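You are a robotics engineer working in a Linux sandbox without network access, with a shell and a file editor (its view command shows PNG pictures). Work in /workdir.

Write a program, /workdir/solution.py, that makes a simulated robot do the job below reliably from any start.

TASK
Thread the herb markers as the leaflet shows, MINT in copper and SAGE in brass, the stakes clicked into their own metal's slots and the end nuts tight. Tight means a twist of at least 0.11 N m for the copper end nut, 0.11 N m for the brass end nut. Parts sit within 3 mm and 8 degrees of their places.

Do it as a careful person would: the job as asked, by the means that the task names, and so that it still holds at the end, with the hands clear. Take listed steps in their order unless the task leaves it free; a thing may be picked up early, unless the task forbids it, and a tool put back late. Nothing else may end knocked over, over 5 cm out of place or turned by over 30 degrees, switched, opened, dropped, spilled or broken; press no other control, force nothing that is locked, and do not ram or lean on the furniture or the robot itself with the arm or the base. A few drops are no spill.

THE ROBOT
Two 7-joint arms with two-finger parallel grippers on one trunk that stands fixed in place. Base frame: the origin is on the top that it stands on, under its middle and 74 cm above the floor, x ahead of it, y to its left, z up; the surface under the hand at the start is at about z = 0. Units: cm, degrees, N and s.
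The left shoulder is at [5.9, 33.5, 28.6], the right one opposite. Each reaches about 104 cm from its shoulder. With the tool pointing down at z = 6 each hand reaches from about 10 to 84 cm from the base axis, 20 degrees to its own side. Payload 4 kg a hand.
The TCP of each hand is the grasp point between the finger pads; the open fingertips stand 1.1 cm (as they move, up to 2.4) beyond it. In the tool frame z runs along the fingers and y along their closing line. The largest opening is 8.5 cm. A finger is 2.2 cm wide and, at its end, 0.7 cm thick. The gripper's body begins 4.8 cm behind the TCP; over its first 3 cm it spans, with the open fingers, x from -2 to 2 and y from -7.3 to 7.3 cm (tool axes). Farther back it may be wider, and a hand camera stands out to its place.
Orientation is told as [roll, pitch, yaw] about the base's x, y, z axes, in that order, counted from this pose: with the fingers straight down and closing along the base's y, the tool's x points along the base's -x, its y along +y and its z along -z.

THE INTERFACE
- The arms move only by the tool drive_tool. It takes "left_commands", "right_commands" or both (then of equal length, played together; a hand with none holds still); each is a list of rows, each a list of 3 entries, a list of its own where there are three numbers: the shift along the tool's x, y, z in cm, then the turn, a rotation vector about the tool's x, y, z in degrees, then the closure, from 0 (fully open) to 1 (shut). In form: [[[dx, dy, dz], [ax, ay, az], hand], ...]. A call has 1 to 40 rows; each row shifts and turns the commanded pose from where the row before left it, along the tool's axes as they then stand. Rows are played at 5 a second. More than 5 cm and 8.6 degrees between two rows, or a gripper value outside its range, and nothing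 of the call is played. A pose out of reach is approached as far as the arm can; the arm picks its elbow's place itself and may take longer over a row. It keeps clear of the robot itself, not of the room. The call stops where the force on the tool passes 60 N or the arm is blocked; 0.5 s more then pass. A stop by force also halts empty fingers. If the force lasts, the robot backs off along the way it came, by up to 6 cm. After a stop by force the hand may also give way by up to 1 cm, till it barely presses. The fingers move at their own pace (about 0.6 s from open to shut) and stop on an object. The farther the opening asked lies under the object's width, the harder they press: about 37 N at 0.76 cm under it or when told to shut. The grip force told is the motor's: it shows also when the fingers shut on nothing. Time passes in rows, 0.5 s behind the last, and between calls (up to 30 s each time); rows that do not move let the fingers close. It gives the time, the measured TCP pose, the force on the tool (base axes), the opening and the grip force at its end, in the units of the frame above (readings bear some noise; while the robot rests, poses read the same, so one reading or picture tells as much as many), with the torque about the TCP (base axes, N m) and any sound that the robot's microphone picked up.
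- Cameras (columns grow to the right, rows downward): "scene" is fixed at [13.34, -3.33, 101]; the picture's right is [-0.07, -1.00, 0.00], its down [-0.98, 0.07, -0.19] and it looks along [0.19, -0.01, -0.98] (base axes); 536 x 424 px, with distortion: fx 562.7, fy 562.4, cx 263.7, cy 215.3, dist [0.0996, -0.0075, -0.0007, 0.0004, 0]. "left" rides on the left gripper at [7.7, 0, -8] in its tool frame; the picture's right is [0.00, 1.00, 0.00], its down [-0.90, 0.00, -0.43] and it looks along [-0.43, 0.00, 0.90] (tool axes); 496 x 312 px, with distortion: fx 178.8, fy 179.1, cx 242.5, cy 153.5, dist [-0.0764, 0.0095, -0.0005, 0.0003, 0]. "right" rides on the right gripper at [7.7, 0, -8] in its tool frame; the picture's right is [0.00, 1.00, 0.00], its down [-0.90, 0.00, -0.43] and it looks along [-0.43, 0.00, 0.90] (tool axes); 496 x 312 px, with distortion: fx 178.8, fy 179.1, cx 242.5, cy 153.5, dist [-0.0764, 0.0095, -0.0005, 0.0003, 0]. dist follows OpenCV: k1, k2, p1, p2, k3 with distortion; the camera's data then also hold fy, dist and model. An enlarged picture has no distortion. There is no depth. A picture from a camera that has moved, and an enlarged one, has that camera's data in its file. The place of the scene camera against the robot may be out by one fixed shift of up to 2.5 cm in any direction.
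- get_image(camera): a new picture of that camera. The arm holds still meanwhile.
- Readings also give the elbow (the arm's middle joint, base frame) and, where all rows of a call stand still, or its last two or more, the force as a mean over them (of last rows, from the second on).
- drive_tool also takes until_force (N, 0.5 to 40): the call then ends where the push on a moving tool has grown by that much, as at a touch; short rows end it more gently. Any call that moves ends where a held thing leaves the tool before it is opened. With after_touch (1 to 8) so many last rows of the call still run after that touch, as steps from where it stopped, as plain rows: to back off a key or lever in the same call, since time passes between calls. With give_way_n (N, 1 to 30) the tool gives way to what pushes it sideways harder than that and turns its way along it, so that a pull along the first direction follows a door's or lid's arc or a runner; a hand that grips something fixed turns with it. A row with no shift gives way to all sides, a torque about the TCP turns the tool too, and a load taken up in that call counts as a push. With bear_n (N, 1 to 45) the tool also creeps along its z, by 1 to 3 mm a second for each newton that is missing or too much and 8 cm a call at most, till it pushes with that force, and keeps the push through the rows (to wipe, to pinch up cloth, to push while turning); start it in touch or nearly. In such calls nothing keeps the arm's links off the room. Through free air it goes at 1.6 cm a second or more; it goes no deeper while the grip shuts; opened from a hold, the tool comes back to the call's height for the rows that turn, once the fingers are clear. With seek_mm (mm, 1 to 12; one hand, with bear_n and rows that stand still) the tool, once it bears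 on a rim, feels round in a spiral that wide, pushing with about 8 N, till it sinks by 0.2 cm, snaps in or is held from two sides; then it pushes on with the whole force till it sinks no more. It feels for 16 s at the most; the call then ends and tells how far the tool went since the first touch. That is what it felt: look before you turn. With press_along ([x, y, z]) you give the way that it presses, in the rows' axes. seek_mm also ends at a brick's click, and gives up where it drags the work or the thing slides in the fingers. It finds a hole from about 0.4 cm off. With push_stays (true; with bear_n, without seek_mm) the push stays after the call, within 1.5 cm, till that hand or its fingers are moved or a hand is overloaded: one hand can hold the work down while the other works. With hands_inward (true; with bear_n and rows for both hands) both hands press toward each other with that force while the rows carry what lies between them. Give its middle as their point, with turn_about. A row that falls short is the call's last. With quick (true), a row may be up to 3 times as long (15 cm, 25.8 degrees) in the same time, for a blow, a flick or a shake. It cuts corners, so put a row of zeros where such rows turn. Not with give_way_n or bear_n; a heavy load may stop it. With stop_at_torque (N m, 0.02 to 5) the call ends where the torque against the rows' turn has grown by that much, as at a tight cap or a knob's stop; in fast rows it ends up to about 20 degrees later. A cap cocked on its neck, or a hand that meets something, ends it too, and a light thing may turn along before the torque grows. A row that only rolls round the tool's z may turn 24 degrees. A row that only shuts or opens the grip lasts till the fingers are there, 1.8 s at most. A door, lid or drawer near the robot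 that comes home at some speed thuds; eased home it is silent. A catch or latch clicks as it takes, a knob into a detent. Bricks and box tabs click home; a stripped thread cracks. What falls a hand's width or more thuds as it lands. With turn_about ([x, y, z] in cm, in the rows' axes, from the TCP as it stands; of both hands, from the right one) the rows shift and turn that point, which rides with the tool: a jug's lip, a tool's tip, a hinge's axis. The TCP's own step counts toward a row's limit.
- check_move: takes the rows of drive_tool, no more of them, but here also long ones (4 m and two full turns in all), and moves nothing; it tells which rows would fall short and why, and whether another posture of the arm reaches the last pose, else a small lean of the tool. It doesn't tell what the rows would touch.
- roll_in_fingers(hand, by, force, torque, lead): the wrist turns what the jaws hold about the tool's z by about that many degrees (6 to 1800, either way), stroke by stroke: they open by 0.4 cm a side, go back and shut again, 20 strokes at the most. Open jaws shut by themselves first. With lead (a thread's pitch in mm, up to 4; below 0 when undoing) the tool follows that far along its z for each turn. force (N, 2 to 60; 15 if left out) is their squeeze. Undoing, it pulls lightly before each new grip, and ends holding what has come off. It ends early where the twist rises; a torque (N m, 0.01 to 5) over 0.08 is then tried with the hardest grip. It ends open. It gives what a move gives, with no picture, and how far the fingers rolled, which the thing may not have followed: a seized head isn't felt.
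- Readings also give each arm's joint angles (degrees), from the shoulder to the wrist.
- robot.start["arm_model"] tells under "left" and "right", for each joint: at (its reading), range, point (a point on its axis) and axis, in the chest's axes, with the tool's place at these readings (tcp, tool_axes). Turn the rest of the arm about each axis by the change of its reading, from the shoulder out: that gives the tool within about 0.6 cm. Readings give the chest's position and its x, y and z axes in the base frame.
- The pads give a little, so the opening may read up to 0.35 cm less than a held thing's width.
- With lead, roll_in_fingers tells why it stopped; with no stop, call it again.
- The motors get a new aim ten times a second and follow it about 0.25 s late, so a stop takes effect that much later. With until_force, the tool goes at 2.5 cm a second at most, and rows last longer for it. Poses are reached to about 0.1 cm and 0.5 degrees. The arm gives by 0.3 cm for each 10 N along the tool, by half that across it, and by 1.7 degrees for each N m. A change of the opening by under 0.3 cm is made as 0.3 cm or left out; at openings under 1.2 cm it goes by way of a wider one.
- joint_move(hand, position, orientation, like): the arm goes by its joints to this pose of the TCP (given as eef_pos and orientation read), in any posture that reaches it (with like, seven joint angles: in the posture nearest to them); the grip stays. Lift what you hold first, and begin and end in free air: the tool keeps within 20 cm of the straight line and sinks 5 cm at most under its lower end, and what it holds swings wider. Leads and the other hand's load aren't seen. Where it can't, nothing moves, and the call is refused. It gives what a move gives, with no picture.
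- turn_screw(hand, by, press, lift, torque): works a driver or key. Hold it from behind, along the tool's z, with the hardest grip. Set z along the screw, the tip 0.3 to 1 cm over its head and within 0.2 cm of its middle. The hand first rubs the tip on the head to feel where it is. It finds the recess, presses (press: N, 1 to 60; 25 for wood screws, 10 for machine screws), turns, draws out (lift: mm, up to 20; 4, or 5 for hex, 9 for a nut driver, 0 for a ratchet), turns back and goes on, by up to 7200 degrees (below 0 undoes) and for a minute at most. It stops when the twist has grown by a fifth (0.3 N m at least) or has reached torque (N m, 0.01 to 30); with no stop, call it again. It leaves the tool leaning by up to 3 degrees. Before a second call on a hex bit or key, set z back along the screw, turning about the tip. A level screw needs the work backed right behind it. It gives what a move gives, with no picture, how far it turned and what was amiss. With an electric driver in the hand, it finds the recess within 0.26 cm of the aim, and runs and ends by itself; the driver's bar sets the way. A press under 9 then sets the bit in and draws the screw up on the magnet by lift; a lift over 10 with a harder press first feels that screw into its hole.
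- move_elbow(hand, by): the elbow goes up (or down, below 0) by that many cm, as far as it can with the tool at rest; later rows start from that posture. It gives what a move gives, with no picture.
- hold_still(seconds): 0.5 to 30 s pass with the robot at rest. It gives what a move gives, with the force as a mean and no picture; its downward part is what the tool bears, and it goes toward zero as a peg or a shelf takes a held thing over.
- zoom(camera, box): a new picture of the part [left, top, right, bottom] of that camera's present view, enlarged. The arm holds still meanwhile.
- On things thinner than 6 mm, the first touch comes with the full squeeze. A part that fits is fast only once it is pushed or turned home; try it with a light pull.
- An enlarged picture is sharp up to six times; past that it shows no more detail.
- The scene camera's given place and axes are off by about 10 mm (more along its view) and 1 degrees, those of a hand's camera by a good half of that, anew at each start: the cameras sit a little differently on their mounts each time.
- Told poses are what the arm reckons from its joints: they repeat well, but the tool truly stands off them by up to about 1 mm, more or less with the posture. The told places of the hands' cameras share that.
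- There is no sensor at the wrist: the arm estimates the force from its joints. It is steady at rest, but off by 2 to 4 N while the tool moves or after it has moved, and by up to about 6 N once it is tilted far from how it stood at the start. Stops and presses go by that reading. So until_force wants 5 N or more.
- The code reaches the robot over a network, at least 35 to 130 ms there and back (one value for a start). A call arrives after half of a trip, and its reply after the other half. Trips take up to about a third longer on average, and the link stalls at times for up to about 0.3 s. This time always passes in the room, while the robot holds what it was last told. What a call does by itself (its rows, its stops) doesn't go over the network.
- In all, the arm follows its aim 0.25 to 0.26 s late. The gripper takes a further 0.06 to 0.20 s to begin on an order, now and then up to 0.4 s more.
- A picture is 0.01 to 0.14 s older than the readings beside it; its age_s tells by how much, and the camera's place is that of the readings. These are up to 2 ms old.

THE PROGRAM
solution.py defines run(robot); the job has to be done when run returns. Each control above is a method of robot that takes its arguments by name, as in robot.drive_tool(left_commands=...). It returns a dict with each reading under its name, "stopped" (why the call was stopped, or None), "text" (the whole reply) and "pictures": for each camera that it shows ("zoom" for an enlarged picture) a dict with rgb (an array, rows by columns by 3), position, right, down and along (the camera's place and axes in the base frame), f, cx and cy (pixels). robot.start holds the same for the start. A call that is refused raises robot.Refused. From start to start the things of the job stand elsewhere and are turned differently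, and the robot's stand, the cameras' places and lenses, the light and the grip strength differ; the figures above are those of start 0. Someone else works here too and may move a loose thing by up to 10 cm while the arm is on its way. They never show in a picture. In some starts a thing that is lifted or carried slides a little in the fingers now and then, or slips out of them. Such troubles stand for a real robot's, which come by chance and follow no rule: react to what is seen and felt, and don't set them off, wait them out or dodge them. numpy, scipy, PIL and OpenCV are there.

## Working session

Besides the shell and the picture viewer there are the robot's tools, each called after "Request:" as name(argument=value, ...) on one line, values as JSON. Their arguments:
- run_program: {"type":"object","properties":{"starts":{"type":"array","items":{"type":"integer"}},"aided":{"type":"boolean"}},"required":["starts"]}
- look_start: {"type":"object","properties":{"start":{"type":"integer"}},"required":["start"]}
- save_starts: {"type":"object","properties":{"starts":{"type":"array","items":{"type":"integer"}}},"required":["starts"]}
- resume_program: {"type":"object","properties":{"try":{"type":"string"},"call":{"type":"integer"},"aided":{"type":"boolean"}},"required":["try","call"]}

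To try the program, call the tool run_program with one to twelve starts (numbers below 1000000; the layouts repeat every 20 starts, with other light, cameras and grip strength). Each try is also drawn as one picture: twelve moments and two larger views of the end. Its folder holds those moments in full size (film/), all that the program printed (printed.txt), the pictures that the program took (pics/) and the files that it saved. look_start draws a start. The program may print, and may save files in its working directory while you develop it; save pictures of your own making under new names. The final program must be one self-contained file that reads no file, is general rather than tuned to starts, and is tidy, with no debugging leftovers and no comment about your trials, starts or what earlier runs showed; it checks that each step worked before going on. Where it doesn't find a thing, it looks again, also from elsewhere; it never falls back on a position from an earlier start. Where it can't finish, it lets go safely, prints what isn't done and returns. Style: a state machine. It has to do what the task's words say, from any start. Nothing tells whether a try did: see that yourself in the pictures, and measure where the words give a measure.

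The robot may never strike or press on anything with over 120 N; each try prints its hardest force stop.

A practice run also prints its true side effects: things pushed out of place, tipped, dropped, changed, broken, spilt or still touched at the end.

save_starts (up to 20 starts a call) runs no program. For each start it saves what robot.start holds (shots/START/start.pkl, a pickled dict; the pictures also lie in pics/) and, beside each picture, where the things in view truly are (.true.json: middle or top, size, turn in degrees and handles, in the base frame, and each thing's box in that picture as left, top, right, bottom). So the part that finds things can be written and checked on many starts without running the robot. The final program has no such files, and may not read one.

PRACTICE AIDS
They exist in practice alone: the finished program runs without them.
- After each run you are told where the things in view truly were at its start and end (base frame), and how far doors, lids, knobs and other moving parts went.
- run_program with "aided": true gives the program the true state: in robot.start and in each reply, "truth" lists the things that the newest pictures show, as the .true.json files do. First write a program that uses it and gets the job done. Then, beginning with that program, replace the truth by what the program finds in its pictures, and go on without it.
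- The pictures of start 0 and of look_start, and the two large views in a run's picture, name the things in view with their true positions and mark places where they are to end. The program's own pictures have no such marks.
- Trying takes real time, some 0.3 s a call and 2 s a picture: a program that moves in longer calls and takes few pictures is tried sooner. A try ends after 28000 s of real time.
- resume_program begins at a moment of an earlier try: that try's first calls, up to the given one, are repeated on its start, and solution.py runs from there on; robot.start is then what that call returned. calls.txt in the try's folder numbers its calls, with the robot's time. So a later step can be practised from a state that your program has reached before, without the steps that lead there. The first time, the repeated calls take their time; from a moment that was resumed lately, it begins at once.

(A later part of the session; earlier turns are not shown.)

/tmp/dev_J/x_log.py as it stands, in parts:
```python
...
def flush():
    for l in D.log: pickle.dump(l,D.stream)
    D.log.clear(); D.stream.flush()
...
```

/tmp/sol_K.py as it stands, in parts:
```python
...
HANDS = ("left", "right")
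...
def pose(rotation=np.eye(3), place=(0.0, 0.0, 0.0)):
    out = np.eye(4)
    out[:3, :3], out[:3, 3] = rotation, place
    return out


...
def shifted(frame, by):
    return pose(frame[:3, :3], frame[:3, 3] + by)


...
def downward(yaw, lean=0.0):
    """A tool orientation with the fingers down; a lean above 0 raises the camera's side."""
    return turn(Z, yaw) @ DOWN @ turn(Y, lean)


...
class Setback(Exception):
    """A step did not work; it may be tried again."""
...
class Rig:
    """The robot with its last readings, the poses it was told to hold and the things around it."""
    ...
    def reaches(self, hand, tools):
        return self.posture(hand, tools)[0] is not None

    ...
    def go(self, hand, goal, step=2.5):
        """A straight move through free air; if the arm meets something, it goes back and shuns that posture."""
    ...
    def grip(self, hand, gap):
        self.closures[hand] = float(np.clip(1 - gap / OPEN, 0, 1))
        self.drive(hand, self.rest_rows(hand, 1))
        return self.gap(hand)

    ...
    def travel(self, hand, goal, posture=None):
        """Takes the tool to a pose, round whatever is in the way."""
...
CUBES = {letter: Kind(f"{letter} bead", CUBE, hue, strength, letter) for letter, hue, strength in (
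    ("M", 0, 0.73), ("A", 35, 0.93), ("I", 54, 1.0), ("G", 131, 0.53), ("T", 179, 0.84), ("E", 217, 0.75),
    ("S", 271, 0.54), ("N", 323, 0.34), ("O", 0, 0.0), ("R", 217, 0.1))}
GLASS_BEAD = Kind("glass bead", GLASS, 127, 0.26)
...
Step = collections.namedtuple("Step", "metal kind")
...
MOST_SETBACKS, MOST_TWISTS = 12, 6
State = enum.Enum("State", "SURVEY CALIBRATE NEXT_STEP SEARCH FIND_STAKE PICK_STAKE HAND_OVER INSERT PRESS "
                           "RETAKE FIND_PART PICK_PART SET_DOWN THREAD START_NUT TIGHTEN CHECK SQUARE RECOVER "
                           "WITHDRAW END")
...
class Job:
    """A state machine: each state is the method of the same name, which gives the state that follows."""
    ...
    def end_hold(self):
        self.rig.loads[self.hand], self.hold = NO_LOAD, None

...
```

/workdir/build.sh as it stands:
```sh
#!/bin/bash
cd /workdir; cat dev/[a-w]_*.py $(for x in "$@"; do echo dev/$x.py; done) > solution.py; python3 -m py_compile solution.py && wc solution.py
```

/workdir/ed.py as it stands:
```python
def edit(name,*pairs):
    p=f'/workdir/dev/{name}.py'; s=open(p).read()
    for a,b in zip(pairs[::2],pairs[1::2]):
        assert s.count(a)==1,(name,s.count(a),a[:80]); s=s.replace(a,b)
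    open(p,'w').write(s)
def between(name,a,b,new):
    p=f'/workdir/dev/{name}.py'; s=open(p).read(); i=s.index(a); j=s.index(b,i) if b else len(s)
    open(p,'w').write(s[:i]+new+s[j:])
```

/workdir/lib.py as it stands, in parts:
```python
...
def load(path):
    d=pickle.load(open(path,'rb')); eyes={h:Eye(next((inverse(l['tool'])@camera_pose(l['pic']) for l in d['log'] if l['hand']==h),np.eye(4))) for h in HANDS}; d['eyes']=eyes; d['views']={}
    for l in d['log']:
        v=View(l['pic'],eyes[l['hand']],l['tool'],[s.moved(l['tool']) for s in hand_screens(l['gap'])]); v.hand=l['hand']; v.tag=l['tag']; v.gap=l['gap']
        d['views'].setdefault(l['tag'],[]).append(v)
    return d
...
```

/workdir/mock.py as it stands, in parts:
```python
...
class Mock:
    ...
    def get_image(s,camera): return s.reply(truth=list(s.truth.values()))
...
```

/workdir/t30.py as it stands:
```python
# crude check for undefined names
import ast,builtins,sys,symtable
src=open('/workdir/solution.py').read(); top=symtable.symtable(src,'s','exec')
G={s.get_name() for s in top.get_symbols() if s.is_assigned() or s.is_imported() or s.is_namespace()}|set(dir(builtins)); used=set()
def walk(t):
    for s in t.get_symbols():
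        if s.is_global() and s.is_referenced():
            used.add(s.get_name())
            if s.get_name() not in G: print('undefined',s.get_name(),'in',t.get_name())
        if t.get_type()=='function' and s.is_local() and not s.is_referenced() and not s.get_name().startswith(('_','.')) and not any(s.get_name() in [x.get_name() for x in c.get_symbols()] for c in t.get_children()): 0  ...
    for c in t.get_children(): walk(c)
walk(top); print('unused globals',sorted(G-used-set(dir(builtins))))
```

```bash
cd /workdir && sed -n '50,200p' dev/x_log.py | cut -c1-330; grep -n "def view" -A14 solution.py | head -40
```

```text
    for d in m['spots']:
        s=Spot(d['place'],d['tint']); s.kind=K.get(d['kind']); s.faintness=d.get('faintness',0); s.frame,s.looks,s.grasps=d['frame'],d['looks'],d['grasps']; sp.append(s)
    b.spots=sp[:-1] if m['spot'] is not None else sp; j.spot=None if m['spot'] is None else sp[m['spot']]
    j.steps=j.steps[len(j.steps)-m['steps']:]; j.uncalibrated=[]; vars(j).update(m['job']); j.failed=State[m['failed']]
    if m['hold']: j.hold=Hold.__new__(Hold); vars(j.hold).update(m['hold'])
    b.publish()
def wrap_state(name):
    f=getattr(Job,name)
    def g(self):
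        D.state=name; D.job=self; snapshot(self,name.upper()); c=time.process_time()
        say(f"== {name.upper()} after #{D.n} t={self.rig.state['time_s']:.0f} :",self.describe(self.step) if self.steps else '')
        try: return f(self)
        except Setback as e: say('  SETBACK',e); raise
        finally:
            if time.process_time()-c>3: say(f'  cpu {time.process_time()-c:.1f}')
    setattr(Job,name,g)
for s_ in State:
    if s_ is not State.END: wrap_state(s_.name.lower())
def spy(name,tell,owner=None):
    f=getattr(owner,name) if owner else globals()[name]
    def g(*a,**k):
        r=f(*a,**k)
        try: say('   ',name+':',tell(r,*a,**k))
        except Exception as e: say('   ',name,'spy failed',repr(e))
        return r
    setattr(owner,name,g) if owner else globals().__setitem__(name,g)
_fit=fit
def fit(*a,**k):
    r=_fit(*a,**k); D.share=r[1]; return r
_best_fit=best_fit
def best_fit(*a,**k):
    r=_best_fit(*a,**k); D.share=r[1]; return r
def drawn(shape,F):
    if D.log and F is not None: D.log[-1].setdefault('drawn',[]).append((next(n for n in('JIG','STAKE','GLASS','NUT','CUBE') if globals()[n] is shape),F))
    return ''
def tf(F): return f'{F[:3,3]} z{F[:3,2]} head {heading(F[:3,0]):.1f}'
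spy('settle_eye',lambda r,views,jig:'None' if r is None else f'{tf(r)} eye {delta(np.eye(4),views[0].eye.error)}')
spy('recognise',lambda r,v,p,t,fl:f'{p} floors {fl} -> '+('None '+near_truth(p) if r is None else f'{r[0].name} {tf(r[1])} level {r[2]} {near_truth(r[1][:3,3])}'+drawn(r[0].shape,r[1])))
spy('follow',lambda r,k,F,v,*a:f'share {D.share:.2f} '+('None' if r is None else f'moved {r[:3,3]-F[:3,3]} {wrap(heading(r[:3,0])-heading(F[:3,0])):.1f} {near_truth(r[:3,3])}'+drawn(k.shape,r)))
spy('in_fingers',lambda r,k,F,v,*a:'None' if r is None else f'agree {agreement(k.shape,r,v):.2f} held {(inverse(v.tool)@r)[:3,3]} z{(inverse(v.tool)@r)[:3,2]} change {v.tool[:3,:3].T@(r-F)[:3,3]} {turn_between(r,F):.1f} {near_truth(r[:3,3])}'+drawn(k.shape,r))
for n_ in('offered_stake','hanging_stake'): spy(n_,lambda r,F,v,*a:f'share {D.share:.2f} '+('None' if r is None else f'change {delta(F,r)} foot moved {carry(r,-BLADE*Z)-carry(F,-BLADE*Z)}'+drawn(STAKE,r)))
spy('locate_stake',lambda r,m,g,v:'None' if r is None else f'{tf(r)} moved {r[:3,3]-g[:3,3]}'+drawn(STAKE,r))
spy('on_axis',lambda r,k,F,v,*a:f'share {D.share:.2f} '+('None' if r is None else f'letter {k and k.letter and round(letter_match(k.letter,r,v),2)} off {delta(F,r)} {near_truth(r[:3,3])}'+drawn(k.shape if k else STAKE,r)))
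spy('plan_grasp',lambda r,rig,h,s:f'{h} '+('None' if r is None else f'cost {r.cost:.1f} tool z{r.tool[:3,2]} y{r.tool[:3,1]} opening {r.opening:.1f} held {r.held[:3,3]} z{r.held[:3,2]}'))
spy('track_jig',lambda r,b,v:f'moved {r} share {D.share:.2f} {tf(b.jig)}'+drawn(JIG,b.jig),Bench)
spy('take_in',lambda r,b,v,m,h:f'stakes { {k:f[:3,3] for k,f in b.stakes.items()} } spots '+' '.join(f"({s.place[0]:.0f},{s.place[1]:.0f} {(s.kind or min(KINDS,key=lambda k:k.unlike(s.tint))).name[:2]}{'!' if s.kind else ''})" for s in b.spots),Bench)
spy('find_fixtures',lambda r,b,*a:f'jig {tf(b.jig)} boards {[tf(f) for f in b.boards.values()]} leaflet {b.leaflet[0].frame[:3,3]}',Bench)
_go=Rig.go; _feel=Job.feel_to
def foot(j,tag):
    if D.state in('insert','thread') and j.hold:
        F=inverse(j.bench.seat(j.step.metal))@j.held_pose(); k=j.step.kind
        say('    foot',tag,carry(F,(-k.half*np.sign(F[2,2]) if k else -BLADE)*Z),'off aim',(j.rig.tool(j.hand)-j.rig.aims[j.hand])[:3,3],round(turn_between(j.rig.tool(j.hand),j.rig.aims[j.hand]),2))
def go(self,*a,**k): _go(self,*a,**k); foot(D.job,'go')
def feel(self,*a,**k): r=_feel(self,*a,**k); foot(self,'feel'); return r
Rig.go=go; Job.feel_to=feel
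RESUME=None
def run(robot):
    D.out=open('trace.txt','w'); D.stream=open('stream.pkl','wb')
    try:
        if RESUME:
            n,m,fixed=pickle.loads(zlib.decompress(base64.b64decode(RESUME))); m=pickle.loads(m); D.n=n+2
            pics={h:robot.get_image(camera=h) for h in HANDS}
            robot.start={'arm_model':fixed['model'],**robot.start,**pics['right'],'pictures':{h:pics[h]['pictures'][h] for h in HANDS}}
            job=Job(robot); restore(job,m,fixed); job.run(State[m['state']])
        else: Job(robot).run()
    except Exception: traceback.print_exc(file=D.out); raise
    finally:
        flush(); say('peak MB',__import__('resource').getrusage(0).ru_maxrss//1000,'cpu',round(time.process_time())); D.out.close(); pickle.dump(dict(log=D.log,marks=D.marks,fixed=D.fixed,truth={}),open('log.pkl','wb'))
833:    def view(self, hand, picture):
834-        tool = self.tool(hand)
835-        fingers = [screen.moved(tool) for screen in hand_screens(self.gap(hand))]
836-        return View(picture, self.eyes[hand], tool, fingers + self.robot_blocks(hand) + self.screens)
837-
838-    def look_round(self, hand):
839-        return self.view(hand, self.call("get_image", camera=hand)["pictures"][hand])
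840-
841-    def look(self, hand, points, spare=0.0):
842-        """An enlarged picture that takes in the points with so many cm to spare."""
843-        lens, points = self.lenses[hand], np.atleast_2d(points)
844-        local = carry(inverse(self.tool(hand) @ lens.eye.mount @ lens.eye.error), points)
845-        at = np.clip(lens.pixels(local), 0, lens.size)
846-        extent = np.ptp(at, axis=0) + 2 * spare * lens.focal[0] / max(np.linalg.norm(local, axis=1).min(), 1.0)
847-        size = lens.size * np.clip((extent / lens.size).max(), 1 / 6, 1)
--
853:    def viewpoint(target, distance, yaw, lean=0.0, aside=0.0):
854-        """The tool pose from which the camera sees a target clear of the fingers."""
855-        rotation = downward(yaw, lean)
856-        return pose(rotation, np.asarray(target) - rotation @ (CAMERA + distance * unit((-0.2, 0, 1)) + aside * Y))
857-
858-    def take_vantage(self, hand, target, distance, lean=0.0, asides=(0,), shunned=()):
859-        """Goes where the camera sees a target, unlike the shunned poses; gives the poses that are so far aside."""
860-        self.park(OTHER[hand])
861-        options, around = [], target + 1.2 * grid((-1, 1), (-1, 1), (0, 0.7))
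862-        screens = self.screens + self.robot_blocks(hand)
863-        for yaw, more, farther in itertools.product(range(0, 360, 45), (0, 15, -15, 30, -30), (0, 6)):
864-            tools = [self.viewpoint(target, distance + farther, yaw, lean + more, aside) for aside in asides]
865-            if self.line_room(hand, tools[0], tools[-1]) > 2:
866-                hidden = np.mean([np.any([screen.hides(carry(tool, CAMERA), around) for screen in screens], axis=0)
867-                                  for tool in tools])
```

Request:
save_starts(starts=[205])

```text
shots/205: start.pkl, pics/000_scene.true.json, pics/000_right.true.json, pics/000_left.true.json
```

```bash
cd /workdir && python3 - <<'E'
import pickle,json
s=pickle.load(open('shots/205/start.pkl','rb'))
m=json.loads(json.dumps(s['arm_model'],default=lambda o:o.tolist()))
open('dev/x_cloth.py','w').write('MODEL='+repr(m)+'''
_next=Job.next_step
def next_step(self):
    state=_next(self)
    if self.steps:
        self.last_seen,self.searches=np.array([23.5,32,0]),12
        return State.SEARCH
    return state
Job.next_step=next_step
def run(robot):
    D.out=open('trace.txt','w'); D.stream=open('stream.pkl','wb')
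    try:
        pics={h:robot.get_image(camera=h) for h in HANDS}
        robot.start={'arm_model':MODEL,**robot.start,**pics['right'],'pictures':{h:pics[h]['pictures'][h] for h in HANDS}}
        job=Job(robot)
        job.steps=[Step('copper',CUBES['N'])]
        job.bench.stacks={'copper':[GLASS_BEAD,CUBES['T']],'brass':[GLASS_BEAD,CUBES['E'],CUBES['G']]}
        _c=Rig.call
        def limited(self,name,**k):
            if D.n>190 and D.state not in('withdraw','recover'):
                job.setbacks=MOST_SETBACKS; raise Setback('harness: out of calls')
            return _c(self,name,**k)
        Rig.call=limited
        job.run()
    except Exception: traceback.print_exc(file=D.out); raise
    finally: flush(); D.out.close()
''')
E
./build.sh x_log x_cloth && python3 -c "import solution; print('imports')"
```

```text
  2773  17237 145497 solution.py
imports
```

Request:
resume_program(try="054_start205", call=349)

```text
start 205: the simulator could not run this start; take another
```

```bash
cd /workdir && cp solution.py /tmp/harness_cloth.py && cp /tmp/sol_J.py solution.py; ls -dt runs/* | head -3; ls -la runs/055* 2>/dev/null; cat runs/055*/printed.txt runs/055*/trace.txt 2>/dev/null | cut -c1-250 | tail -30; tail -3 runs/055*/calls.txt 2>/dev/null
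```

```text
runs/056_start205
runs/054_start213
runs/054_start208
```

```bash
cd /workdir && ls -laR runs/056_start205 | head -30; cat runs/056_start205/printed.txt runs/056_start205/trace.txt 2>/dev/null | cut -c1-250 | tail -40
```

```text
runs/056_start205:
total 164
drwxr-xr-x   3 agent agent   4096 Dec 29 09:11 .
drwxr-xr-x 245 agent agent  12288 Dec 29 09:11 ..
drwxr-xr-x   2 agent agent   4096 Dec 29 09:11 .link
-rw-r--r--   1 agent agent      0 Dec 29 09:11 printed.txt
-rw-r--r--   1 agent agent 145497 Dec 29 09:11 solution.py

runs/056_start205/.link:
total 12
drwxr-xr-x 2 agent agent 4096 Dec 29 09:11 .
drwxr-xr-x 3 agent agent 4096 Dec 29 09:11 ..
-rw-r--r-- 1 agent agent    5 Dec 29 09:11 pid
-rw-r--r-- 1 agent agent    0 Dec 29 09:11 up
```

```bash
cd /workdir && cat > dev/x_cloth.py <<'E'
D.planted=False; D.cloth=None
_call2=Rig.call
def call2(self,name,**k):
    if D.n>135 and D.state not in('withdraw','recover'):
        D.job.setbacks=MOST_SETBACKS; raise Setback('harness: out of calls')
    r=_call2(self,name,**k)
    for t in r.get('truth') or []:
        if t['name']=='purple cloth' and D.cloth is None: D.cloth=np.array(t.get('centre',t.get('middle')),float); say('cloth',D.cloth)
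    return r
Rig.call=call2
_next=Job.next_step
def next_step(self):
    x=self.bench.jig[0,3]
    self.steps=[Step('copper',CUBES['M' if x<24.3 else 'N' if x<26.4 else 'I' if x<28.7 else 'S'])]
    return _next(self)
Job.next_step=next_step
_routing=Job.routing
def routing(self):
    rig,hand=self.rig,self.hand
    if D.planted:
        say('TAKEN OFF THE CLOTH', _routing(self)); print('taken off the cloth'); return State.WITHDRAW
    xy=D.cloth[:2]+(1.9,-11.5)
    for yaw in (0,-45,45,-90,90):
        above=pose(downward(yaw),(*xy,16))
        if rig.reaches(hand,[above]): break
    rig.travel(hand,above); rig.go(hand,shifted(above,-13.2*Z)); rig.grip(hand,4); self.end_hold(); rig.go(hand,above)
    D.planted=True; say('PLANTED',xy); self.last_seen,self.searches=np.array([23.5,32,0]),12
    return State.SEARCH
Job.routing=routing
E
./build.sh x_log x_cloth && python3 -c "import solution; print('imports')"; python3 - <<'E'
import json,glob
for f in sorted(glob.glob('/workdir/shots/*/pics/000_scene.true.json'))[:30]:
    j=json.load(open(f)); L=j if isinstance(j,list) else j.get('things',j)
    c=[t for t in L if 'cloth' in t['name']]
    if c: print(f,{k:v for k,v in c[0].items() if k in('name','centre','middle')}); break
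E
```

```text
  2776  17094 144254 solution.py
imports
```

```bash
cd /workdir && python3 - <<'E'
from ed import *
edit('x_cloth',"    xy=D.cloth[:2]+(1.9,-11.5)\n","    x=self.bench.jig[0,3]; xy=np.array((38.6,31.9) if x<24.3 else (38.6,36.9) if x<26.4 else (43.6,31.9))\n",
"""    for t in r.get('truth') or []:
        if t['name']=='purple cloth' and D.cloth is None: D.cloth=np.array(t.get('centre',t.get('middle')),float); say('cloth',D.cloth)
""","")
E
./build.sh x_log x_cloth && python3 -c "import solution; print('imports')"
```

```text
  2774  17088 144158 solution.py
imports
```

Request:
run_program(starts=[205,201,202], aided=true)

```text
start 205: the program ran to its end; ended at 290 s after 84 calls; force stops 0; side effects: none; picture: runs/057_start205/film.png
truly, at the start (base frame, cm): threading jig middle [25.1, -1.9, 3.7], turned -52.0 degrees; round glass bead middle [18.4, -27.7, 1.4], turned -69.0 degrees; teal letter bead middle [28.6, 32.6, 1.7], turned 36.0 degrees; pink letter bead middle [23.7, 34.0, 1.7], turned 62.0 degrees; yellow letter bead middle [24.4, 14.7, 1.7], turned -157.0 degrees; red letter bead middle [38.1, 16.5, 0.9], turned -71.0 degrees; round glass bead middle [15.6, -15.9, 0.9], turned 90.0 degrees; blue letter bead middle [17.5, 11.2, 0.9], turned -144.0 degrees; green letter bead middle [16.4, 19.5, 0.9], turned -62.0 degrees; orange letter bead middle [20.9, 23.7, 1.7], turned 125.0 degrees; purple letter bead middle [19.4, 14.9, 1.7], turned -108.0 degrees; copper marker stake middle [28.0, -18.5, 2.8], turned -90.0 degrees; copper end nut middle [29.2, -36.6, 0.8], turned -177.0 degrees; brass marker stake middle [28.0, -24.0, 2.8], turned -90.0 degrees; brass end nut middle [22.0, -33.4, 1.7],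 turned 75.0 degrees; grey letter bead middle [32.4, 15.7, 1.7], turned -80.0 degrees
truly, at the end (base frame, cm): threading jig middle [25.1, -1.9, 3.7], turned -52.0 degrees; round glass bead middle [18.4, -27.7, 1.4], turned -69.0 degrees; teal letter bead middle [28.6, 32.6, 1.7], turned 36.0 degrees; pink letter bead middle [40.2, 27.9, 0.9], turned -90.0 degrees; yellow letter bead middle [24.4, 14.7, 1.7], turned -157.0 degrees; red letter bead middle [38.1, 16.5, 0.9], turned -71.0 degrees; round glass bead middle [15.6, -15.9, 0.9], turned 90.0 degrees; blue letter bead middle [17.5, 11.2, 0.9], turned -144.0 degrees; green letter bead middle [16.4, 19.5, 0.9], turned -62.0 degrees; orange letter bead middle [20.9, 23.7, 1.7], turned 125.0 degrees; purple letter bead middle [19.4, 14.9, 1.7], turned -108.0 degrees; copper marker stake middle [28.0, -18.5, 2.8], turned -90.0 degrees; copper end nut middle [29.2, -36.6, 0.8], turned -177.0 degrees; brass marker stake middle [28.0, -24.0, 2.8], turned -90.0 degrees; brass end nut middle [22.0, -33.4, 1.7], turned 75.0 degrees; teal t-shirt middle [33.0, -48.7, 3.2], its own corners (two of the hem, then the upper outer ends) [[33.5, -56.6, 0.1], [32.6, -49.4, 0.1], [42.8, -43.7, 0.1], [25.3, -54.2, 0.1]], the middle of its top edge [35.2, -40.3, 0.5], 20% lying open
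PICK_PART: the left hand did not get to its goal: out of reach
RECOVER: the left hand did not get to its goal: out of reach
taken off the cloth
Not done: N bead on the copper stake

start 201: the program ran to its end; ended at 288 s after 84 calls; force stops 0; side effects: none; picture: runs/057_start201/film.png
truly, at the start (base frame, cm): threading jig middle [27.6, -6.2, 3.7], turned 82.0 degrees; round glass bead middle [21.2, -33.1, 1.4], turned 96.0 degrees; teal letter bead middle [22.9, 29.2, 1.7], turned 6.0 degrees; pink letter bead middle [29.2, 10.3, 1.7], turned -99.0 degrees; yellow letter bead middle [20.7, 13.2, 1.7], turned -41.0 degrees; red letter bead middle [15.1, 29.5, 0.9], turned 77.0 degrees; round glass bead middle [21.1, -18.6, 0.6], turned 133.0 degrees; blue letter bead middle [32.3, 24.9, 1.7], turned 3.0 degrees; green letter bead middle [27.4, 19.3, 1.7], turned 120.0 degrees; orange letter bead middle [18.1, 21.5, 1.7], turned -6.0 degrees; purple letter bead middle [37.3, 23.1, 1.2], turned 24.0 degrees; copper marker stake middle [28.0, -23.5, 2.8], turned -90.0 degrees; copper end nut middle [35.5, -33.6, 1.7], turned -143.0 degrees; brass marker stake middle [28.0, -29.0, 2.8], turned -90.0 degrees; brass end nut middle [25.6, -38.4, 1.7], turned -51.0 degrees; leaflet middle [52.4, 4.6, 13.3], turned -89.0 degrees
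truly, at the end (base frame, cm): threading jig middle [27.6, -6.2, 3.7], turned 82.0 degrees; round glass bead middle [21.2, -33.1, 1.4], turned 96.0 degrees; teal letter bead middle [22.9, 29.2, 1.7], turned 6.0 degrees; pink letter bead middle [29.2, 10.3, 1.7], turned -99.0 degrees; yellow letter bead middle [37.9, 6.0, 0.9], turned -60.0 degrees; red letter bead middle [15.1, 29.5, 0.9], turned 77.0 degrees; round glass bead middle [21.1, -18.6, 0.6], turned 133.0 degrees; blue letter bead middle [32.3, 24.9, 1.7], turned 3.0 degrees; green letter bead middle [27.4, 19.3, 1.7], turned 120.0 degrees; orange letter bead middle [18.1, 21.5, 1.7], turned -6.0 degrees; purple letter bead middle [37.3, 23.1, 1.2], turned 24.0 degrees; copper marker stake middle [28.0, -23.5, 2.8], turned -90.0 degrees; copper end nut middle [35.5, -33.6, 1.7], turned -143.0 degrees; brass marker stake middle [28.0, -29.0, 2.8], turned -90.0 degrees; brass end nut middle [25.6, -38.4, 1.7], turned -51.0 degrees; purple cloth middle [41.8, 43.3, 1.6], its own corners [[38.3, 54.6, 0.1], [32.9, 41.1, 1.4], [39.1, 27.6, 2.3], [52.8, 45.7, 0.1]], 37% lying open
taken off the cloth
Not done: I bead on the copper stake

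start 202: the program ran to its end; ended at 297 s after 80 calls; force stops 0; side effects: none; picture: runs/057_start202/film.png
truly, at the start (base frame, cm): threading jig middle [23.5, -5.4, 3.7], turned -136.0 degrees; round glass bead middle [18.8, -33.2, 1.4], turned 25.0 degrees; teal letter bead middle [33.6, 20.0, 0.9], turned 70.0 degrees; pink letter bead middle [20.2, 19.5, 1.7], turned -95.0 degrees; yellow letter bead middle [28.5, 25.7, 1.7], turned -163.0 degrees; red letter bead middle [25.2, 21.1, 1.7], turned -96.0 degrees; round glass bead middle [16.7, -39.8, 1.4], turned -180.0 degrees; blue letter bead middle [13.6, 10.0, 1.7], turned -137.0 degrees; green letter bead middle [24.1, 30.9, 1.2], turned -161.0 degrees; orange letter bead middle [22.0, 14.9, 1.7], turned -117.0 degrees; copper marker stake middle [23.0, -23.5, 2.8], turned -90.0 degrees; copper end nut middle [20.8, -38.3, 1.7], turned 6.0 degrees; brass marker stake middle [23.0, -29.0, 2.8], turned -90.0 degrees; leaflet middle [46.8, -0.1, 13.3], turned -90.0 degrees; window handle middle [62.9, -34.3, 58.7], turned to 0.0 degrees (shut 0.0, open 90.0); teal t-shirt middle [28.0, -53.7, 3.2], its own corners (two of the hem, then the upper outer ends) [[28.5, -61.6, 0.1], [27.6, -54.4, 0.1], [37.8, -48.7, 0.1], [20.3, -59.2, 0.1]], the middle of its top edge [30.2, -45.3, 0.5], 20% lying open
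truly, at the end (base frame, cm): threading jig middle [23.5, -5.4, 3.7], turned -136.0 degrees; round glass bead middle [18.8, -33.2, 1.4], turned 25.0 degrees; teal letter bead middle [33.6, 20.0, 0.9], turned 70.0 degrees; pink letter bead middle [20.2, 19.5, 1.7], turned -95.0 degrees; yellow letter bead middle [28.5, 25.7, 1.7], turned -163.0 degrees; red letter bead middle [36.0, 26.0, 0.9], turned -90.0 degrees; round glass bead middle [16.7, -39.8, 1.4], turned -180.0 degrees; blue letter bead middle [13.6, 10.0, 1.7], turned -137.0 degrees; green letter bead middle [24.1, 30.9, 1.2], turned -161.0 degrees; orange letter bead middle [22.0, 14.9, 1.7], turned -117.0 degrees; purple letter bead middle [11.7, 13.6, 0.9], turned -4.0 degrees; copper marker stake middle [23.0, -23.5, 2.8], turned -90.0 degrees; copper end nut middle [20.8, -38.3, 1.7], turned 6.0 degrees; brass marker stake middle [23.0, -29.0, 2.8], turned -90.0 degrees; brass end nut middle [21.1, -17.9, 0.8], turned -11.0 degrees; purple cloth middle [36.7, 43.3, 1.6], its own corners [[33.3, 54.6, 0.1], [27.9, 41.1, 1.4], [34.1, 27.6, 2.2], [47.8, 45.7, 0.1]], 37% lying open
truly, parts that move: window handle turns from 0 (shut) to 90 (open) degrees: 0 at the start, 0 to 0 on the way, 0 at the end
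taken off the cloth
Not done: M bead on the copper stake
```

```bash
cd /workdir && cp /tmp/sol_J.py solution.py; for s in 205 201 202; do echo "--- $s"; sed -n '/PLANTED/,$p' runs/057_start$s/trace.txt | cut -c1-260 | head -62; done
```

```text
--- 205
PLANTED [38.6 36.9]
== SEARCH after #62 t=207 : N bead on the copper stake
  #63 t=210 joint_move left  -> [29.32 32.02 35.63] z[-0.19  0.   -0.98] yaw -0 gap 4.01 F[1.7 0.3 1. ] 
  #64 zoom left
    take_in: stakes {'copper': array([ 25.82, -18.48,   2.58]), 'brass': array([ 25.81, -24.01,   2.71])} spots (38,17 N ) (36,47 S ) (33,50 S ) (33,-6 R ) (32,21 O ) (32,16 R ) (29,33 T ) (24,15 br) (19,15 S ) (18,11 E ) (17,20 G ) (29,-36 co) (22,-33 br) (18
  cpu 8.4
== FIND_PART after #64 t=210 : N bead on the copper stake
  #65 t=226 joint_move left  -> [40.68 29.53 13.45] z[-0.  0. -1.] yaw -135 gap 4.01 F[ 0.4  0.5 -0.1] 
  #66 zoom left
  #67 t=228 drive_tool left  -> [30.71 39.39 13.46] z[ 0. -0. -1.] yaw -135 gap 4.01 F[ 0.6 -1.3 -0.6] 
  #68 zoom left
    recognise: [38.24 36.99  0.9 ] floors [0.0] -> N bead [38.11 36.93  0.95] z[0. 0. 1.] head -1.8 level True [truth pink letter bead err [ 0.01  0.03 -0.05] yaw -91.0]
== FIND_PART after #68 t=228 : N bead on the copper stake
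== PICK_PART after #68 t=228 : N bead on the copper stake
    plan_grasp: left cost 18.5 tool z[ 0.  0. -1.] y[ 0.23 -0.97  0.  ] opening 3.8 held [0.7  0.   2.55] z[ 0.  0. -1.]
  #69 t=259 joint_move left  -> [40.02 40.01 32.04] z[ 0.  0. -1.] yaw -180 gap 4.01 F[ 1.3  0.2 -0.4] 
    plan_grasp: right cost 19.0 tool z[ 0.33  0.08 -0.94] y[-0.23  0.97  0.  ] opening 3.8 held [-0.7   0.    2.55] z[-0.34  0.   -0.94]
  #70 t=271 drive_tool left  -> [40.01 40.01 32.  ] z[ 0.  0. -1.] yaw -180 gap 4.01 F[ 1.2  0.4 -0.4] 
  #71 t=274 joint_move left  -> [37.41 36.74  9.43] z[ 0. -0. -1.] yaw -167 gap 4.01 F[ 1.7 -1.7  1.9] 
  #72 zoom left
    follow: share 0.77 moved [-0.07 -0.05  0.01] 1.8 [truth pink letter bead err [-0.05 -0.02 -0.09] yaw -91.0]
  #73 t=276 drive_tool left  -> [37.31 36.73  5.87] z[-0. -0. -1.] yaw -165 gap 4.01 F[ 1.3 -1.7  2.1] 
  #74 t=277 drive_tool left {'until_force': 6.0} -> [37.41 36.69  3.42] z[ 0. -0. -1.] yaw -165 gap 4.01 F[ 2.7 -0.9 -0.4] 
  #75 t=278 drive_tool left  -> [37.41 36.69  3.43] z[ 0. -0. -1.] yaw -165 gap 1.8 F[ 2.6 -0.9 -0.4] 
  #76 zoom left
    in_fingers: agree 0.34 held [0.59 0.01 2.55] z[-0.  0. -1.] change [-0.11  0.01 -0.  ] 0.0 [truth pink letter bead err [-0.11 -0.08 -0.12] yaw -76.0]
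  #77 t=280 drive_tool left  -> [37.33 36.68 10.39] z[-0. -0. -1.] yaw -165 gap 1.8 F[ 2.4 -0.3 -0.7] 
TAKEN OFF THE CLOTH State.SET_DOWN
  cpu 39.0
== WITHDRAW after #77 t=280 : N bead on the copper stake
  #78 t=282 joint_move left  -> [39.36 27.95 10.4 ] z[-0. -0. -1.] yaw -180 gap 1.8 F[ 0.3 -0.7  0.3] 
  #79 zoom left
    in_fingers: agree 0.36 held [0.59 0.02 2.55] z[-0.  0. -1.] change [ 0.  0. -0.] 0.0 [truth pink letter bead err [-0.15  0.03 -0.15] yaw -91.0]
  #80 t=283 drive_tool left  -> [39.32 27.98  5.5 ] z[-0. -0. -1.] yaw -180 gap 1.8 F[0.7 0.2 1.3] 
  #81 t=285 drive_tool left {'until_force': 6.0} -> [39.37 28.03  3.44] z[-0. -0. -1.] yaw -180 gap 1.8 F[0.1 1.6 1.4] 
  #82 t=286 drive_tool left  -> [39.37 28.03  3.45] z[-0. -0. -1.] yaw -180 gap 3.6 F[0.  1.7 1.5] 
  #83 t=287 drive_tool left  -> [39.41 28.02 10.48] z[-0. -0. -1.] yaw -180 gap 3.6 F[ 2.1 -1.2  0.6] 
  #84 t=290 joint_move left  -> [40.01 40.06 32.02] z[ 0.  0. -1.] yaw 180 gap 3.6 F[ 1.6  0.9 -0.8] 
peak MB 371 cpu 144
--- 201
PLANTED [43.6 31.9]
== SEARCH after #54 t=181 : I bead on the copper stake
  #55 t=184 joint_move left  -> [43.57 38.97 29.92] z[ 0.12  0.16 -0.98] yaw -0 gap 4.03 F[1.1 1.1 0.6] 
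  #56 t=186 joint_move left  -> [29.29 32.03 35.65] z[-0.19  0.   -0.98] yaw -0 gap 4.03 F[ 2.2  3.2 -0.6] 
  #57 zoom left
    take_in: stakes {'copper': array([ 25.78, -23.43,   2.52]), 'brass': array([ 25.78, -28.95,   2.73])} spots (41,27 co) (37,23 S ) (35,41 S ) (33,47 S ) (33,12 R ) (33,17 O ) (32,25 E ) (29,10 N ) (27,19 G ) (23,29 T ) (15,30 M ) (38,-45 gl) (35,-34 co) (34
  cpu 8.7
== FIND_PART after #57 t=186 : I bead on the copper stake
  #58 t=196 joint_move left  -> [39.94 40.03 31.99] z[-0. -0. -1.] yaw 60 gap 4.03 F[ 0.7 -1.1  0.7] 
  #59 t=200 joint_move right  -> [ 32.87 -35.66  14.28] z[-0. -0. -1.] yaw -45 gap 8.53 F[-1.9  0.3 -0.5] 
  #60 zoom right
  #61 t=202 drive_tool right  -> [ 22.96 -45.56  14.26] z[ 0.  0. -1.] yaw -45 gap 8.53 F[-0.7  0.7 -1.5] 
  #62 zoom right
    recognise: [ 25.44 -38.11   1.7 ] floors [0.8] -> brass end nut [ 25.65 -38.42   1.71] z[0. 0. 1.] head -0.0 level True [truth brass end nut err [ 0.05 -0.02  0.01] yaw -51.0]
  cpu 3.7
== FIND_PART after #62 t=202 : I bead on the copper stake
  #63 t=208 joint_move right  -> [ 39.98 -40.01  32.03] z[ 0.  0. -1.] yaw -90 gap 8.53 F[-0.9 -0.4 -0.8] 
  #64 t=216 joint_move left  -> [39.5  24.9  13.46] z[ 0. -0. -1.] yaw 180 gap 4.03 F[0.  2.1 1.1] 
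  #65 zoom left
  #66 t=218 drive_tool left  -> [39.47 38.82 13.49] z[ 0.   -0.01 -1.  ] yaw 180 gap 4.03 F[ 1.6 -1.1 -0.9] 
  #67 zoom left
    recognise: [43.08 31.84  0.9 ] floors [0.0] -> I bead [43.54 31.89  0.85] z[0. 0. 1.] head 0.6 level True [truth yellow letter bead err [ 0.04 -0.01 -0.15] yaw 0.0]
== FIND_PART after #67 t=218 : I bead on the copper stake
== PICK_PART after #67 t=218 : I bead on the copper stake
    plan_grasp: left cost 20.3 tool z[ 0.  0. -1.] y[-1.   -0.01  0.  ] opening 3.4 held [-0.4   0.    2.21] z[ 0.  0. -1.]
  #68 t=251 joint_move left  -> [39.9  40.   32.02] z[ 0.  0. -1.] yaw 150 gap 4.03 F[ 0.8 -0.5 -2.7] 
    plan_grasp: right cost 25.9 tool z[-0.    0.26 -0.97] y[ 1.    0.01 -0.  ] opening 3.4 held [-0.4   0.    2.21] z[ 0.26  0.   -0.97]
  #69 t=266 drive_tool left  -> [39.91 39.99 31.98] z[ 0.  0. -1.] yaw 150 gap 3.43 F[ 1.3 -0.5 -3.1] 
  #70 t=269 joint_move left  -> [43.51 31.47  9.13] z[-0.01 -0.   -1.  ] yaw 91 gap 3.43 F[1.3 2.9 0.8] 
  #71 zoom left
    follow: share 0.72 moved [0.02 0.09 0.  ] -0.2 [truth yellow letter bead err [ 0.06  0.07 -0.1 ] yaw 0.0]
  #72 t=270 drive_tool left  -> [43.61 31.56  5.48] z[-0. -0. -1.] yaw 91 gap 3.43 F[1.8 1.6 2. ] 
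  #73 t=271 drive_tool left {'until_force': 6.0} -> [43.53 31.54  3.06] z[-0. -0. -1.] yaw 90 gap 3.43 F[-0.6  0.6  2.4] 
  #74 t=272 drive_tool left  -> [43.55 31.55  3.17] z[-0. -0. -1.] yaw 90 gap 1.79 F[-0.2  0.1  2.5] 
  #75 zoom left
    in_fingers: agree 0.75 held [-0.42  0.01  2.21] z[-0.  0. -1.] change [-0.02  0.01 -0.  ] 0.0 [truth yellow letter bead err [ 0.04  0.07 -0.04] yaw 0.0]
  #76 t=274 drive_tool left  -> [43.58 31.63 10.15] z[-0. -0. -1.] yaw 90 gap 1.79 F[ 1.1  0.3 -2.3] 
TAKEN OFF THE CLOTH State.THREAD
  cpu 47.6
== WITHDRAW after #76 t=274 : I bead on the copper stake
  #77 t=276 joint_move left  -> [37.83 30.95 11.34] z[-0.06  0.07 -1.  ] yaw 96 gap 1.79 F[ 0.6  1.7 -0.4] 
  #78 t=278 joint_move left  -> [37.63  5.76 10.12] z[ 0. -0. -1.] yaw 30 gap 1.79 F[3.6 1.6 0.5] 
  #79 zoom left
    in_fingers: agree 0.70 held [-0.44  0.01  2.21] z[-0.  0. -1.] change [-0.01  0.   -0.  ] 0.0 [truth yellow letter bead err [ 0.11 -0.02 -0.09] yaw -60.0]
  #80 t=280 drive_tool left  -> [37.62  5.77  5.16] z[ 0. -0. -1.] yaw 30 gap 1.79 F[ 2.8  1.3 -0.3] 
  #81 t=281 drive_tool left {'until_force': 6.0} -> [37.64  5.77  3.12] z[ 0.  0. -1.] yaw 30 gap 1.79 F[2.  0.4 1.1] 
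  #82 t=282 drive_tool left  -> [37.63  5.79  3.09] z[ 0.  0. -1.] yaw 30 gap 3.2 F[1.8 0.4 1.4] 
  #83 t=284 drive_tool left  -> [37.6   5.83 10.24] z[ 0. -0. -1.] yaw 30 gap 3.2 F[-0.2  1.4 -1.1] 
  #84 t=288 joint_move left  -> [39.96 39.99 32.  ] z[-0.    0.01 -1.  ] yaw 60 gap 3.2 F[ 1.8 -0.3 -0.7] 
peak MB 371 cpu 154
--- 202
PLANTED [38.6 31.9]
== SEARCH after #56 t=202 : M bead on the copper stake
  #57 t=205 joint_move left  -> [29.27 31.93 35.67] z[-0.19  0.   -0.98] yaw -0 gap 4.0 F[ 1.  -2.   0.9] 
  #58 zoom left
    take_in: stakes {'copper': array([ 20.93, -23.46,   2.57]), 'brass': array([ 20.94, -28.94,   2.77])} spots (34,20 T ) (30,41 S ) (29,26 I ) (27,16 O ) (27,11 R ) (24,31 G ) (20,19 N ) (14,10 E ) (12,14 S ) (35,-45 T ) (33,-45 gl) (21,-18 br) (21,-38 co) (
  cpu 8.5
== FIND_PART after #58 t=205 : M bead on the copper stake
  #59 t=217 joint_move left  -> [20.54 33.54 35.29] z[-0.5   0.07 -0.87] yaw 42 gap 4.0 F[ 0.1 -1.5  1.7] 
  #60 t=226 joint_move left  -> [35.14 24.81 13.54] z[-0.  0. -1.] yaw 180 gap 4.0 F[-0.9  0.6  0.4] 
  #61 zoom left
  #62 t=228 drive_tool left  -> [35.09 38.89 13.46] z[-0. -0. -1.] yaw -180 gap 4.0 F[ 0.8 -1.3  0.5] 
  #63 zoom left
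    recognise: [38.7  31.85  0.9 ] floors [0.0] -> M bead [38.58 31.92  0.83] z[0. 0. 1.] head 0.6 level True [truth red letter bead err [-0.02  0.02 -0.17] yaw -89.0]
== FIND_PART after #63 t=228 : M bead on the copper stake
== PICK_PART after #63 t=228 : M bead on the copper stake
    plan_grasp: left cost 21.1 tool z[ 0.  0. -1.] y[-1.   -0.01  0.  ] opening 3.4 held [-0.4   0.    2.21] z[ 0.  0. -1.]
  #64 t=261 joint_move left  -> [39.99 40.02 31.99] z[-0.  0. -1.] yaw 150 gap 4.0 F[ 0.9 -0.8  0.4] 
    plan_grasp: right cost 23.3 tool z[-0.    0.17 -0.98] y[1.   0.01 0.  ] opening 3.4 held [0.4  0.   2.21] z[ 0.17  0.   -0.98]
  #65 t=277 drive_tool left  -> [40.   40.   32.01] z[-0.  0. -1.] yaw 150 gap 3.39 F[ 1.1 -0.8  0.3] 
  #66 t=279 joint_move left  -> [42.7  34.93 28.59] z[ 0.05  0.06 -1.  ] yaw 137 gap 3.39 F[-0.6 -1.2 -0.7] 
  #67 t=282 joint_move left  -> [38.52 31.51  9.15] z[ 0.  0. -1.] yaw 91 gap 3.39 F[0.3 0.8 0.4] 
  #68 zoom left
    follow: share 0.79 moved [-0.   -0.    0.01] -0.3 [truth red letter bead err [-0.02  0.01 -0.09] yaw -89.0]
  #69 t=283 drive_tool left  -> [38.55 31.47  5.5 ] z[-0.  0. -1.] yaw 90 gap 3.39 F[ 0.1 -0.9  1. ] 
  #70 t=284 drive_tool left {'until_force': 6.0} -> [38.58 31.49  3.09] z[ 0.  0. -1.] yaw 90 gap 3.39 F[ 1.2 -0.8  0. ] 
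  #71 t=285 drive_tool left  -> [38.58 31.49  3.1 ] z[ 0.  0. -1.] yaw 90 gap 1.79 F[ 1.2 -0.9  0. ] 
  #72 zoom left
    in_fingers: agree 0.80 held [-0.44 -0.01  2.21] z[ 0. -0. -1.] change [-0.04 -0.01 -0.  ] 0.0 [truth red letter bead err [ 0.09  0.04 -0.11] yaw -89.0]
  #73 t=287 drive_tool left  -> [38.56 31.54 10.2 ] z[ 0.  0. -1.] yaw 90 gap 1.79 F[ 1.5  0.5 -0.2] 
TAKEN OFF THE CLOTH State.THREAD
  cpu 45.2
== WITHDRAW after #73 t=287 : M bead on the copper stake
  #74 t=289 joint_move left  -> [35.94 25.59 10.11] z[ 0.  0. -1.] yaw 90 gap 1.79 F[ 0.8  0.  -0.5] 
  #75 zoom left
    in_fingers: agree 0.76 held [-0.44 -0.01  2.21] z[-0. -0. -1.] change [-0. -0. -0.] 0.0 [truth red letter bead err [ 0.05  0.04 -0.1 ] yaw -89.0]
  #76 t=290 drive_tool left  -> [35.91 25.51  5.1 ] z[ 0.  0. -1.] yaw 90 gap 1.79 F[ 0.1 -0.5  0.7] 
  #77 t=292 drive_tool left {'until_force': 6.0} -> [36.01 25.58  3.12] z[-0.  0. -1.] yaw 90 gap 1.79 F[-0.4  0.6  1. ] 
  #78 t=293 drive_tool left  -> [36.   25.58  3.12] z[-0.  0. -1.] yaw 90 gap 3.23 F[-0.4  0.6  1. ] 
  #79 t=294 drive_tool left  -> [36.02 25.51 10.16] z[ 0.  0. -1.] yaw 90 gap 3.23 F[0.6 0.5 0.7] 
  #80 t=297 joint_move left  -> [39.98 39.97 32.02] z[ 0.  0. -1.] yaw 90 gap 3.23 F[ 0.7 -0.3 -1.2] 
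peak MB 366 cpu 148
```

View /workdir/runs/057_start205/film.png

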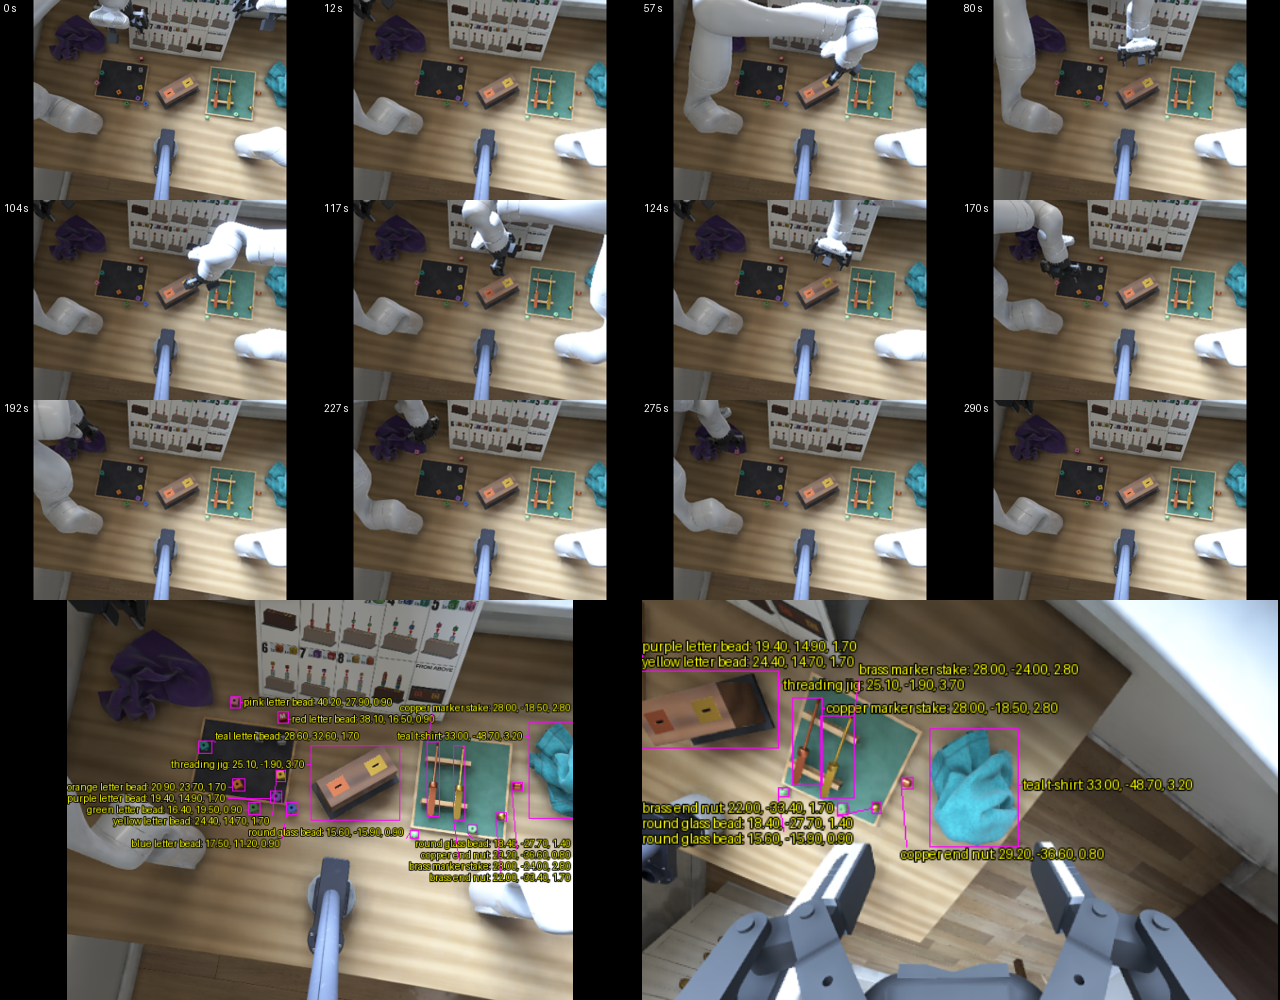

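```bash
cd /workdir && ./build.sh && cmp solution.py /tmp/sol_K.py && echo same_as_K; diff /tmp/sol_J.py solution.py | grep -c '^[<>]'; head -c $(stat -c %s solution.py) runs/057_start205/solution.py | cmp - solution.py && echo "057 ran this code plus harness"; awk 'length>120' solution.py | wc -l; python3 t30.py | tail -2; grep -n -i -E "open\(|pickle|truth|harness|np\.load|imread|imwrite|TODO|debug|start [0-9]" solution.py; grep -n -E "^(import|from) " solution.py; grep -n "print(" solution.py; tail -4 solution.py; cd /tmp && python3 -c "
import importlib.util as u; s=u.spec_from_file_location('s','/workdir/solution.py'); m=u.module_from_spec(s); s.loader.exec_module(m); print(m.run)"; grep -n -B4 -A6 "out of reach" /workdir/runs/057_start205/trace.txt | cut -c1-200 | head -30
```

```text
  2630  16338 134037 solution.py
same_as_K
13
057 ran this code plus harness
0
unused globals ['Step', '_', 'pattern', 'run']
5:import collections
6:import copy
7:import enum
8:import itertools
10:import cv2
11:import numpy as np
12:from numpy.linalg import inv as inverse
13:from scipy import ndimage, optimize
14:from scipy.sparse.csgraph import dijkstra
15:from scipy.spatial.transform import Rotation
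1964:                print(f"{state.name}: {setback}")
1969:            print(f"Not done: {self.describe(step)}")
1971:            print(f"Not done: {kind.name} square to the jig")
2219:            print(f"Nothing is to be found for: {self.describe(self.step)}")


def run(robot):
    Job(robot).run()
<function run at 0x7f7a4d627740>
72-  #51 t=192 joint_move left  -> [38.55 36.93 15.95] z[ 0. -0. -1.] yaw -0 gap 1.8 F[ 0.4 -1.6  0.4] 
73-  #52 t=194 drive_tool left  -> [38.53 36.93  3.29] z[ 0. -0. -1.] yaw -0 gap 1.8 F[-1.9 -1.  15.7] 
74-  #53 t=194 drive_tool left  -> [38.53 36.93  3.29] z[ 0.   -0.01 -1.  ] yaw -0 gap 1.8 F[-1.9 -1.7 16.1] 
75-  #54 t=196 drive_tool left  -> [38.52 36.88 16.  ] z[ 0.   -0.01 -1.  ] yaw 0 gap 1.8 F[ 1.7 -0.2 -0.2] 
76:  SETBACK the left hand did not get to its goal: out of reach
77-== RECOVER after #54 t=196 : N bead on the copper stake
78-  #55 t=197 joint_move left  -> [38.54 36.92 15.97] z[ 0. -0. -1.] yaw -0 gap 1.8 F[ 1.8 -0.2 -0.2] 
79-  #56 t=199 drive_tool left  -> [38.51 36.95  3.19] z[ 0. -0. -1.] yaw -0 gap 1.8 F[-0.8 -0.4 13.1] 
80-  #57 t=199 drive_tool left  -> [38.52 36.95  3.19] z[ 0. -0. -1.] yaw -0 gap 1.8 F[-0.6 -0.6 12.8] 
81-  #58 t=201 drive_tool left  -> [38.52 36.87 15.99] z[-0. -0. -1.] yaw -0 gap 1.8 F[ 0.7  0.3 -0.8] 
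82:  SETBACK the left hand did not get to its goal: out of reach
83-== RECOVER after #58 t=201 : N bead on the copper stake
84-  #59 t=202 joint_move left  -> [38.53 36.9  15.98] z[ 0. -0. -1.] yaw -0 gap 1.8 F[ 0.7  0.4 -0.5] 
85-  #60 t=204 drive_tool left  -> [38.54 36.95  3.11] z[ 0. -0. -1.] yaw -0 gap 1.8 F[-0.4 -1.2 12.3] 
86-  #61 t=205 drive_tool left  -> [38.51 36.96  3.09] z[ 0.   -0.01 -1.  ] yaw -0 gap 4.01 F[ 1.2 -1.2  1.5] 
87-  #62 t=207 drive_tool left  -> [38.58 36.91 16.01] z[ 0.   -0.01 -1.  ] yaw 0 gap 4.01 F[ 1.1 -1.  -0.7] 
88-PLANTED [38.6 36.9]
```

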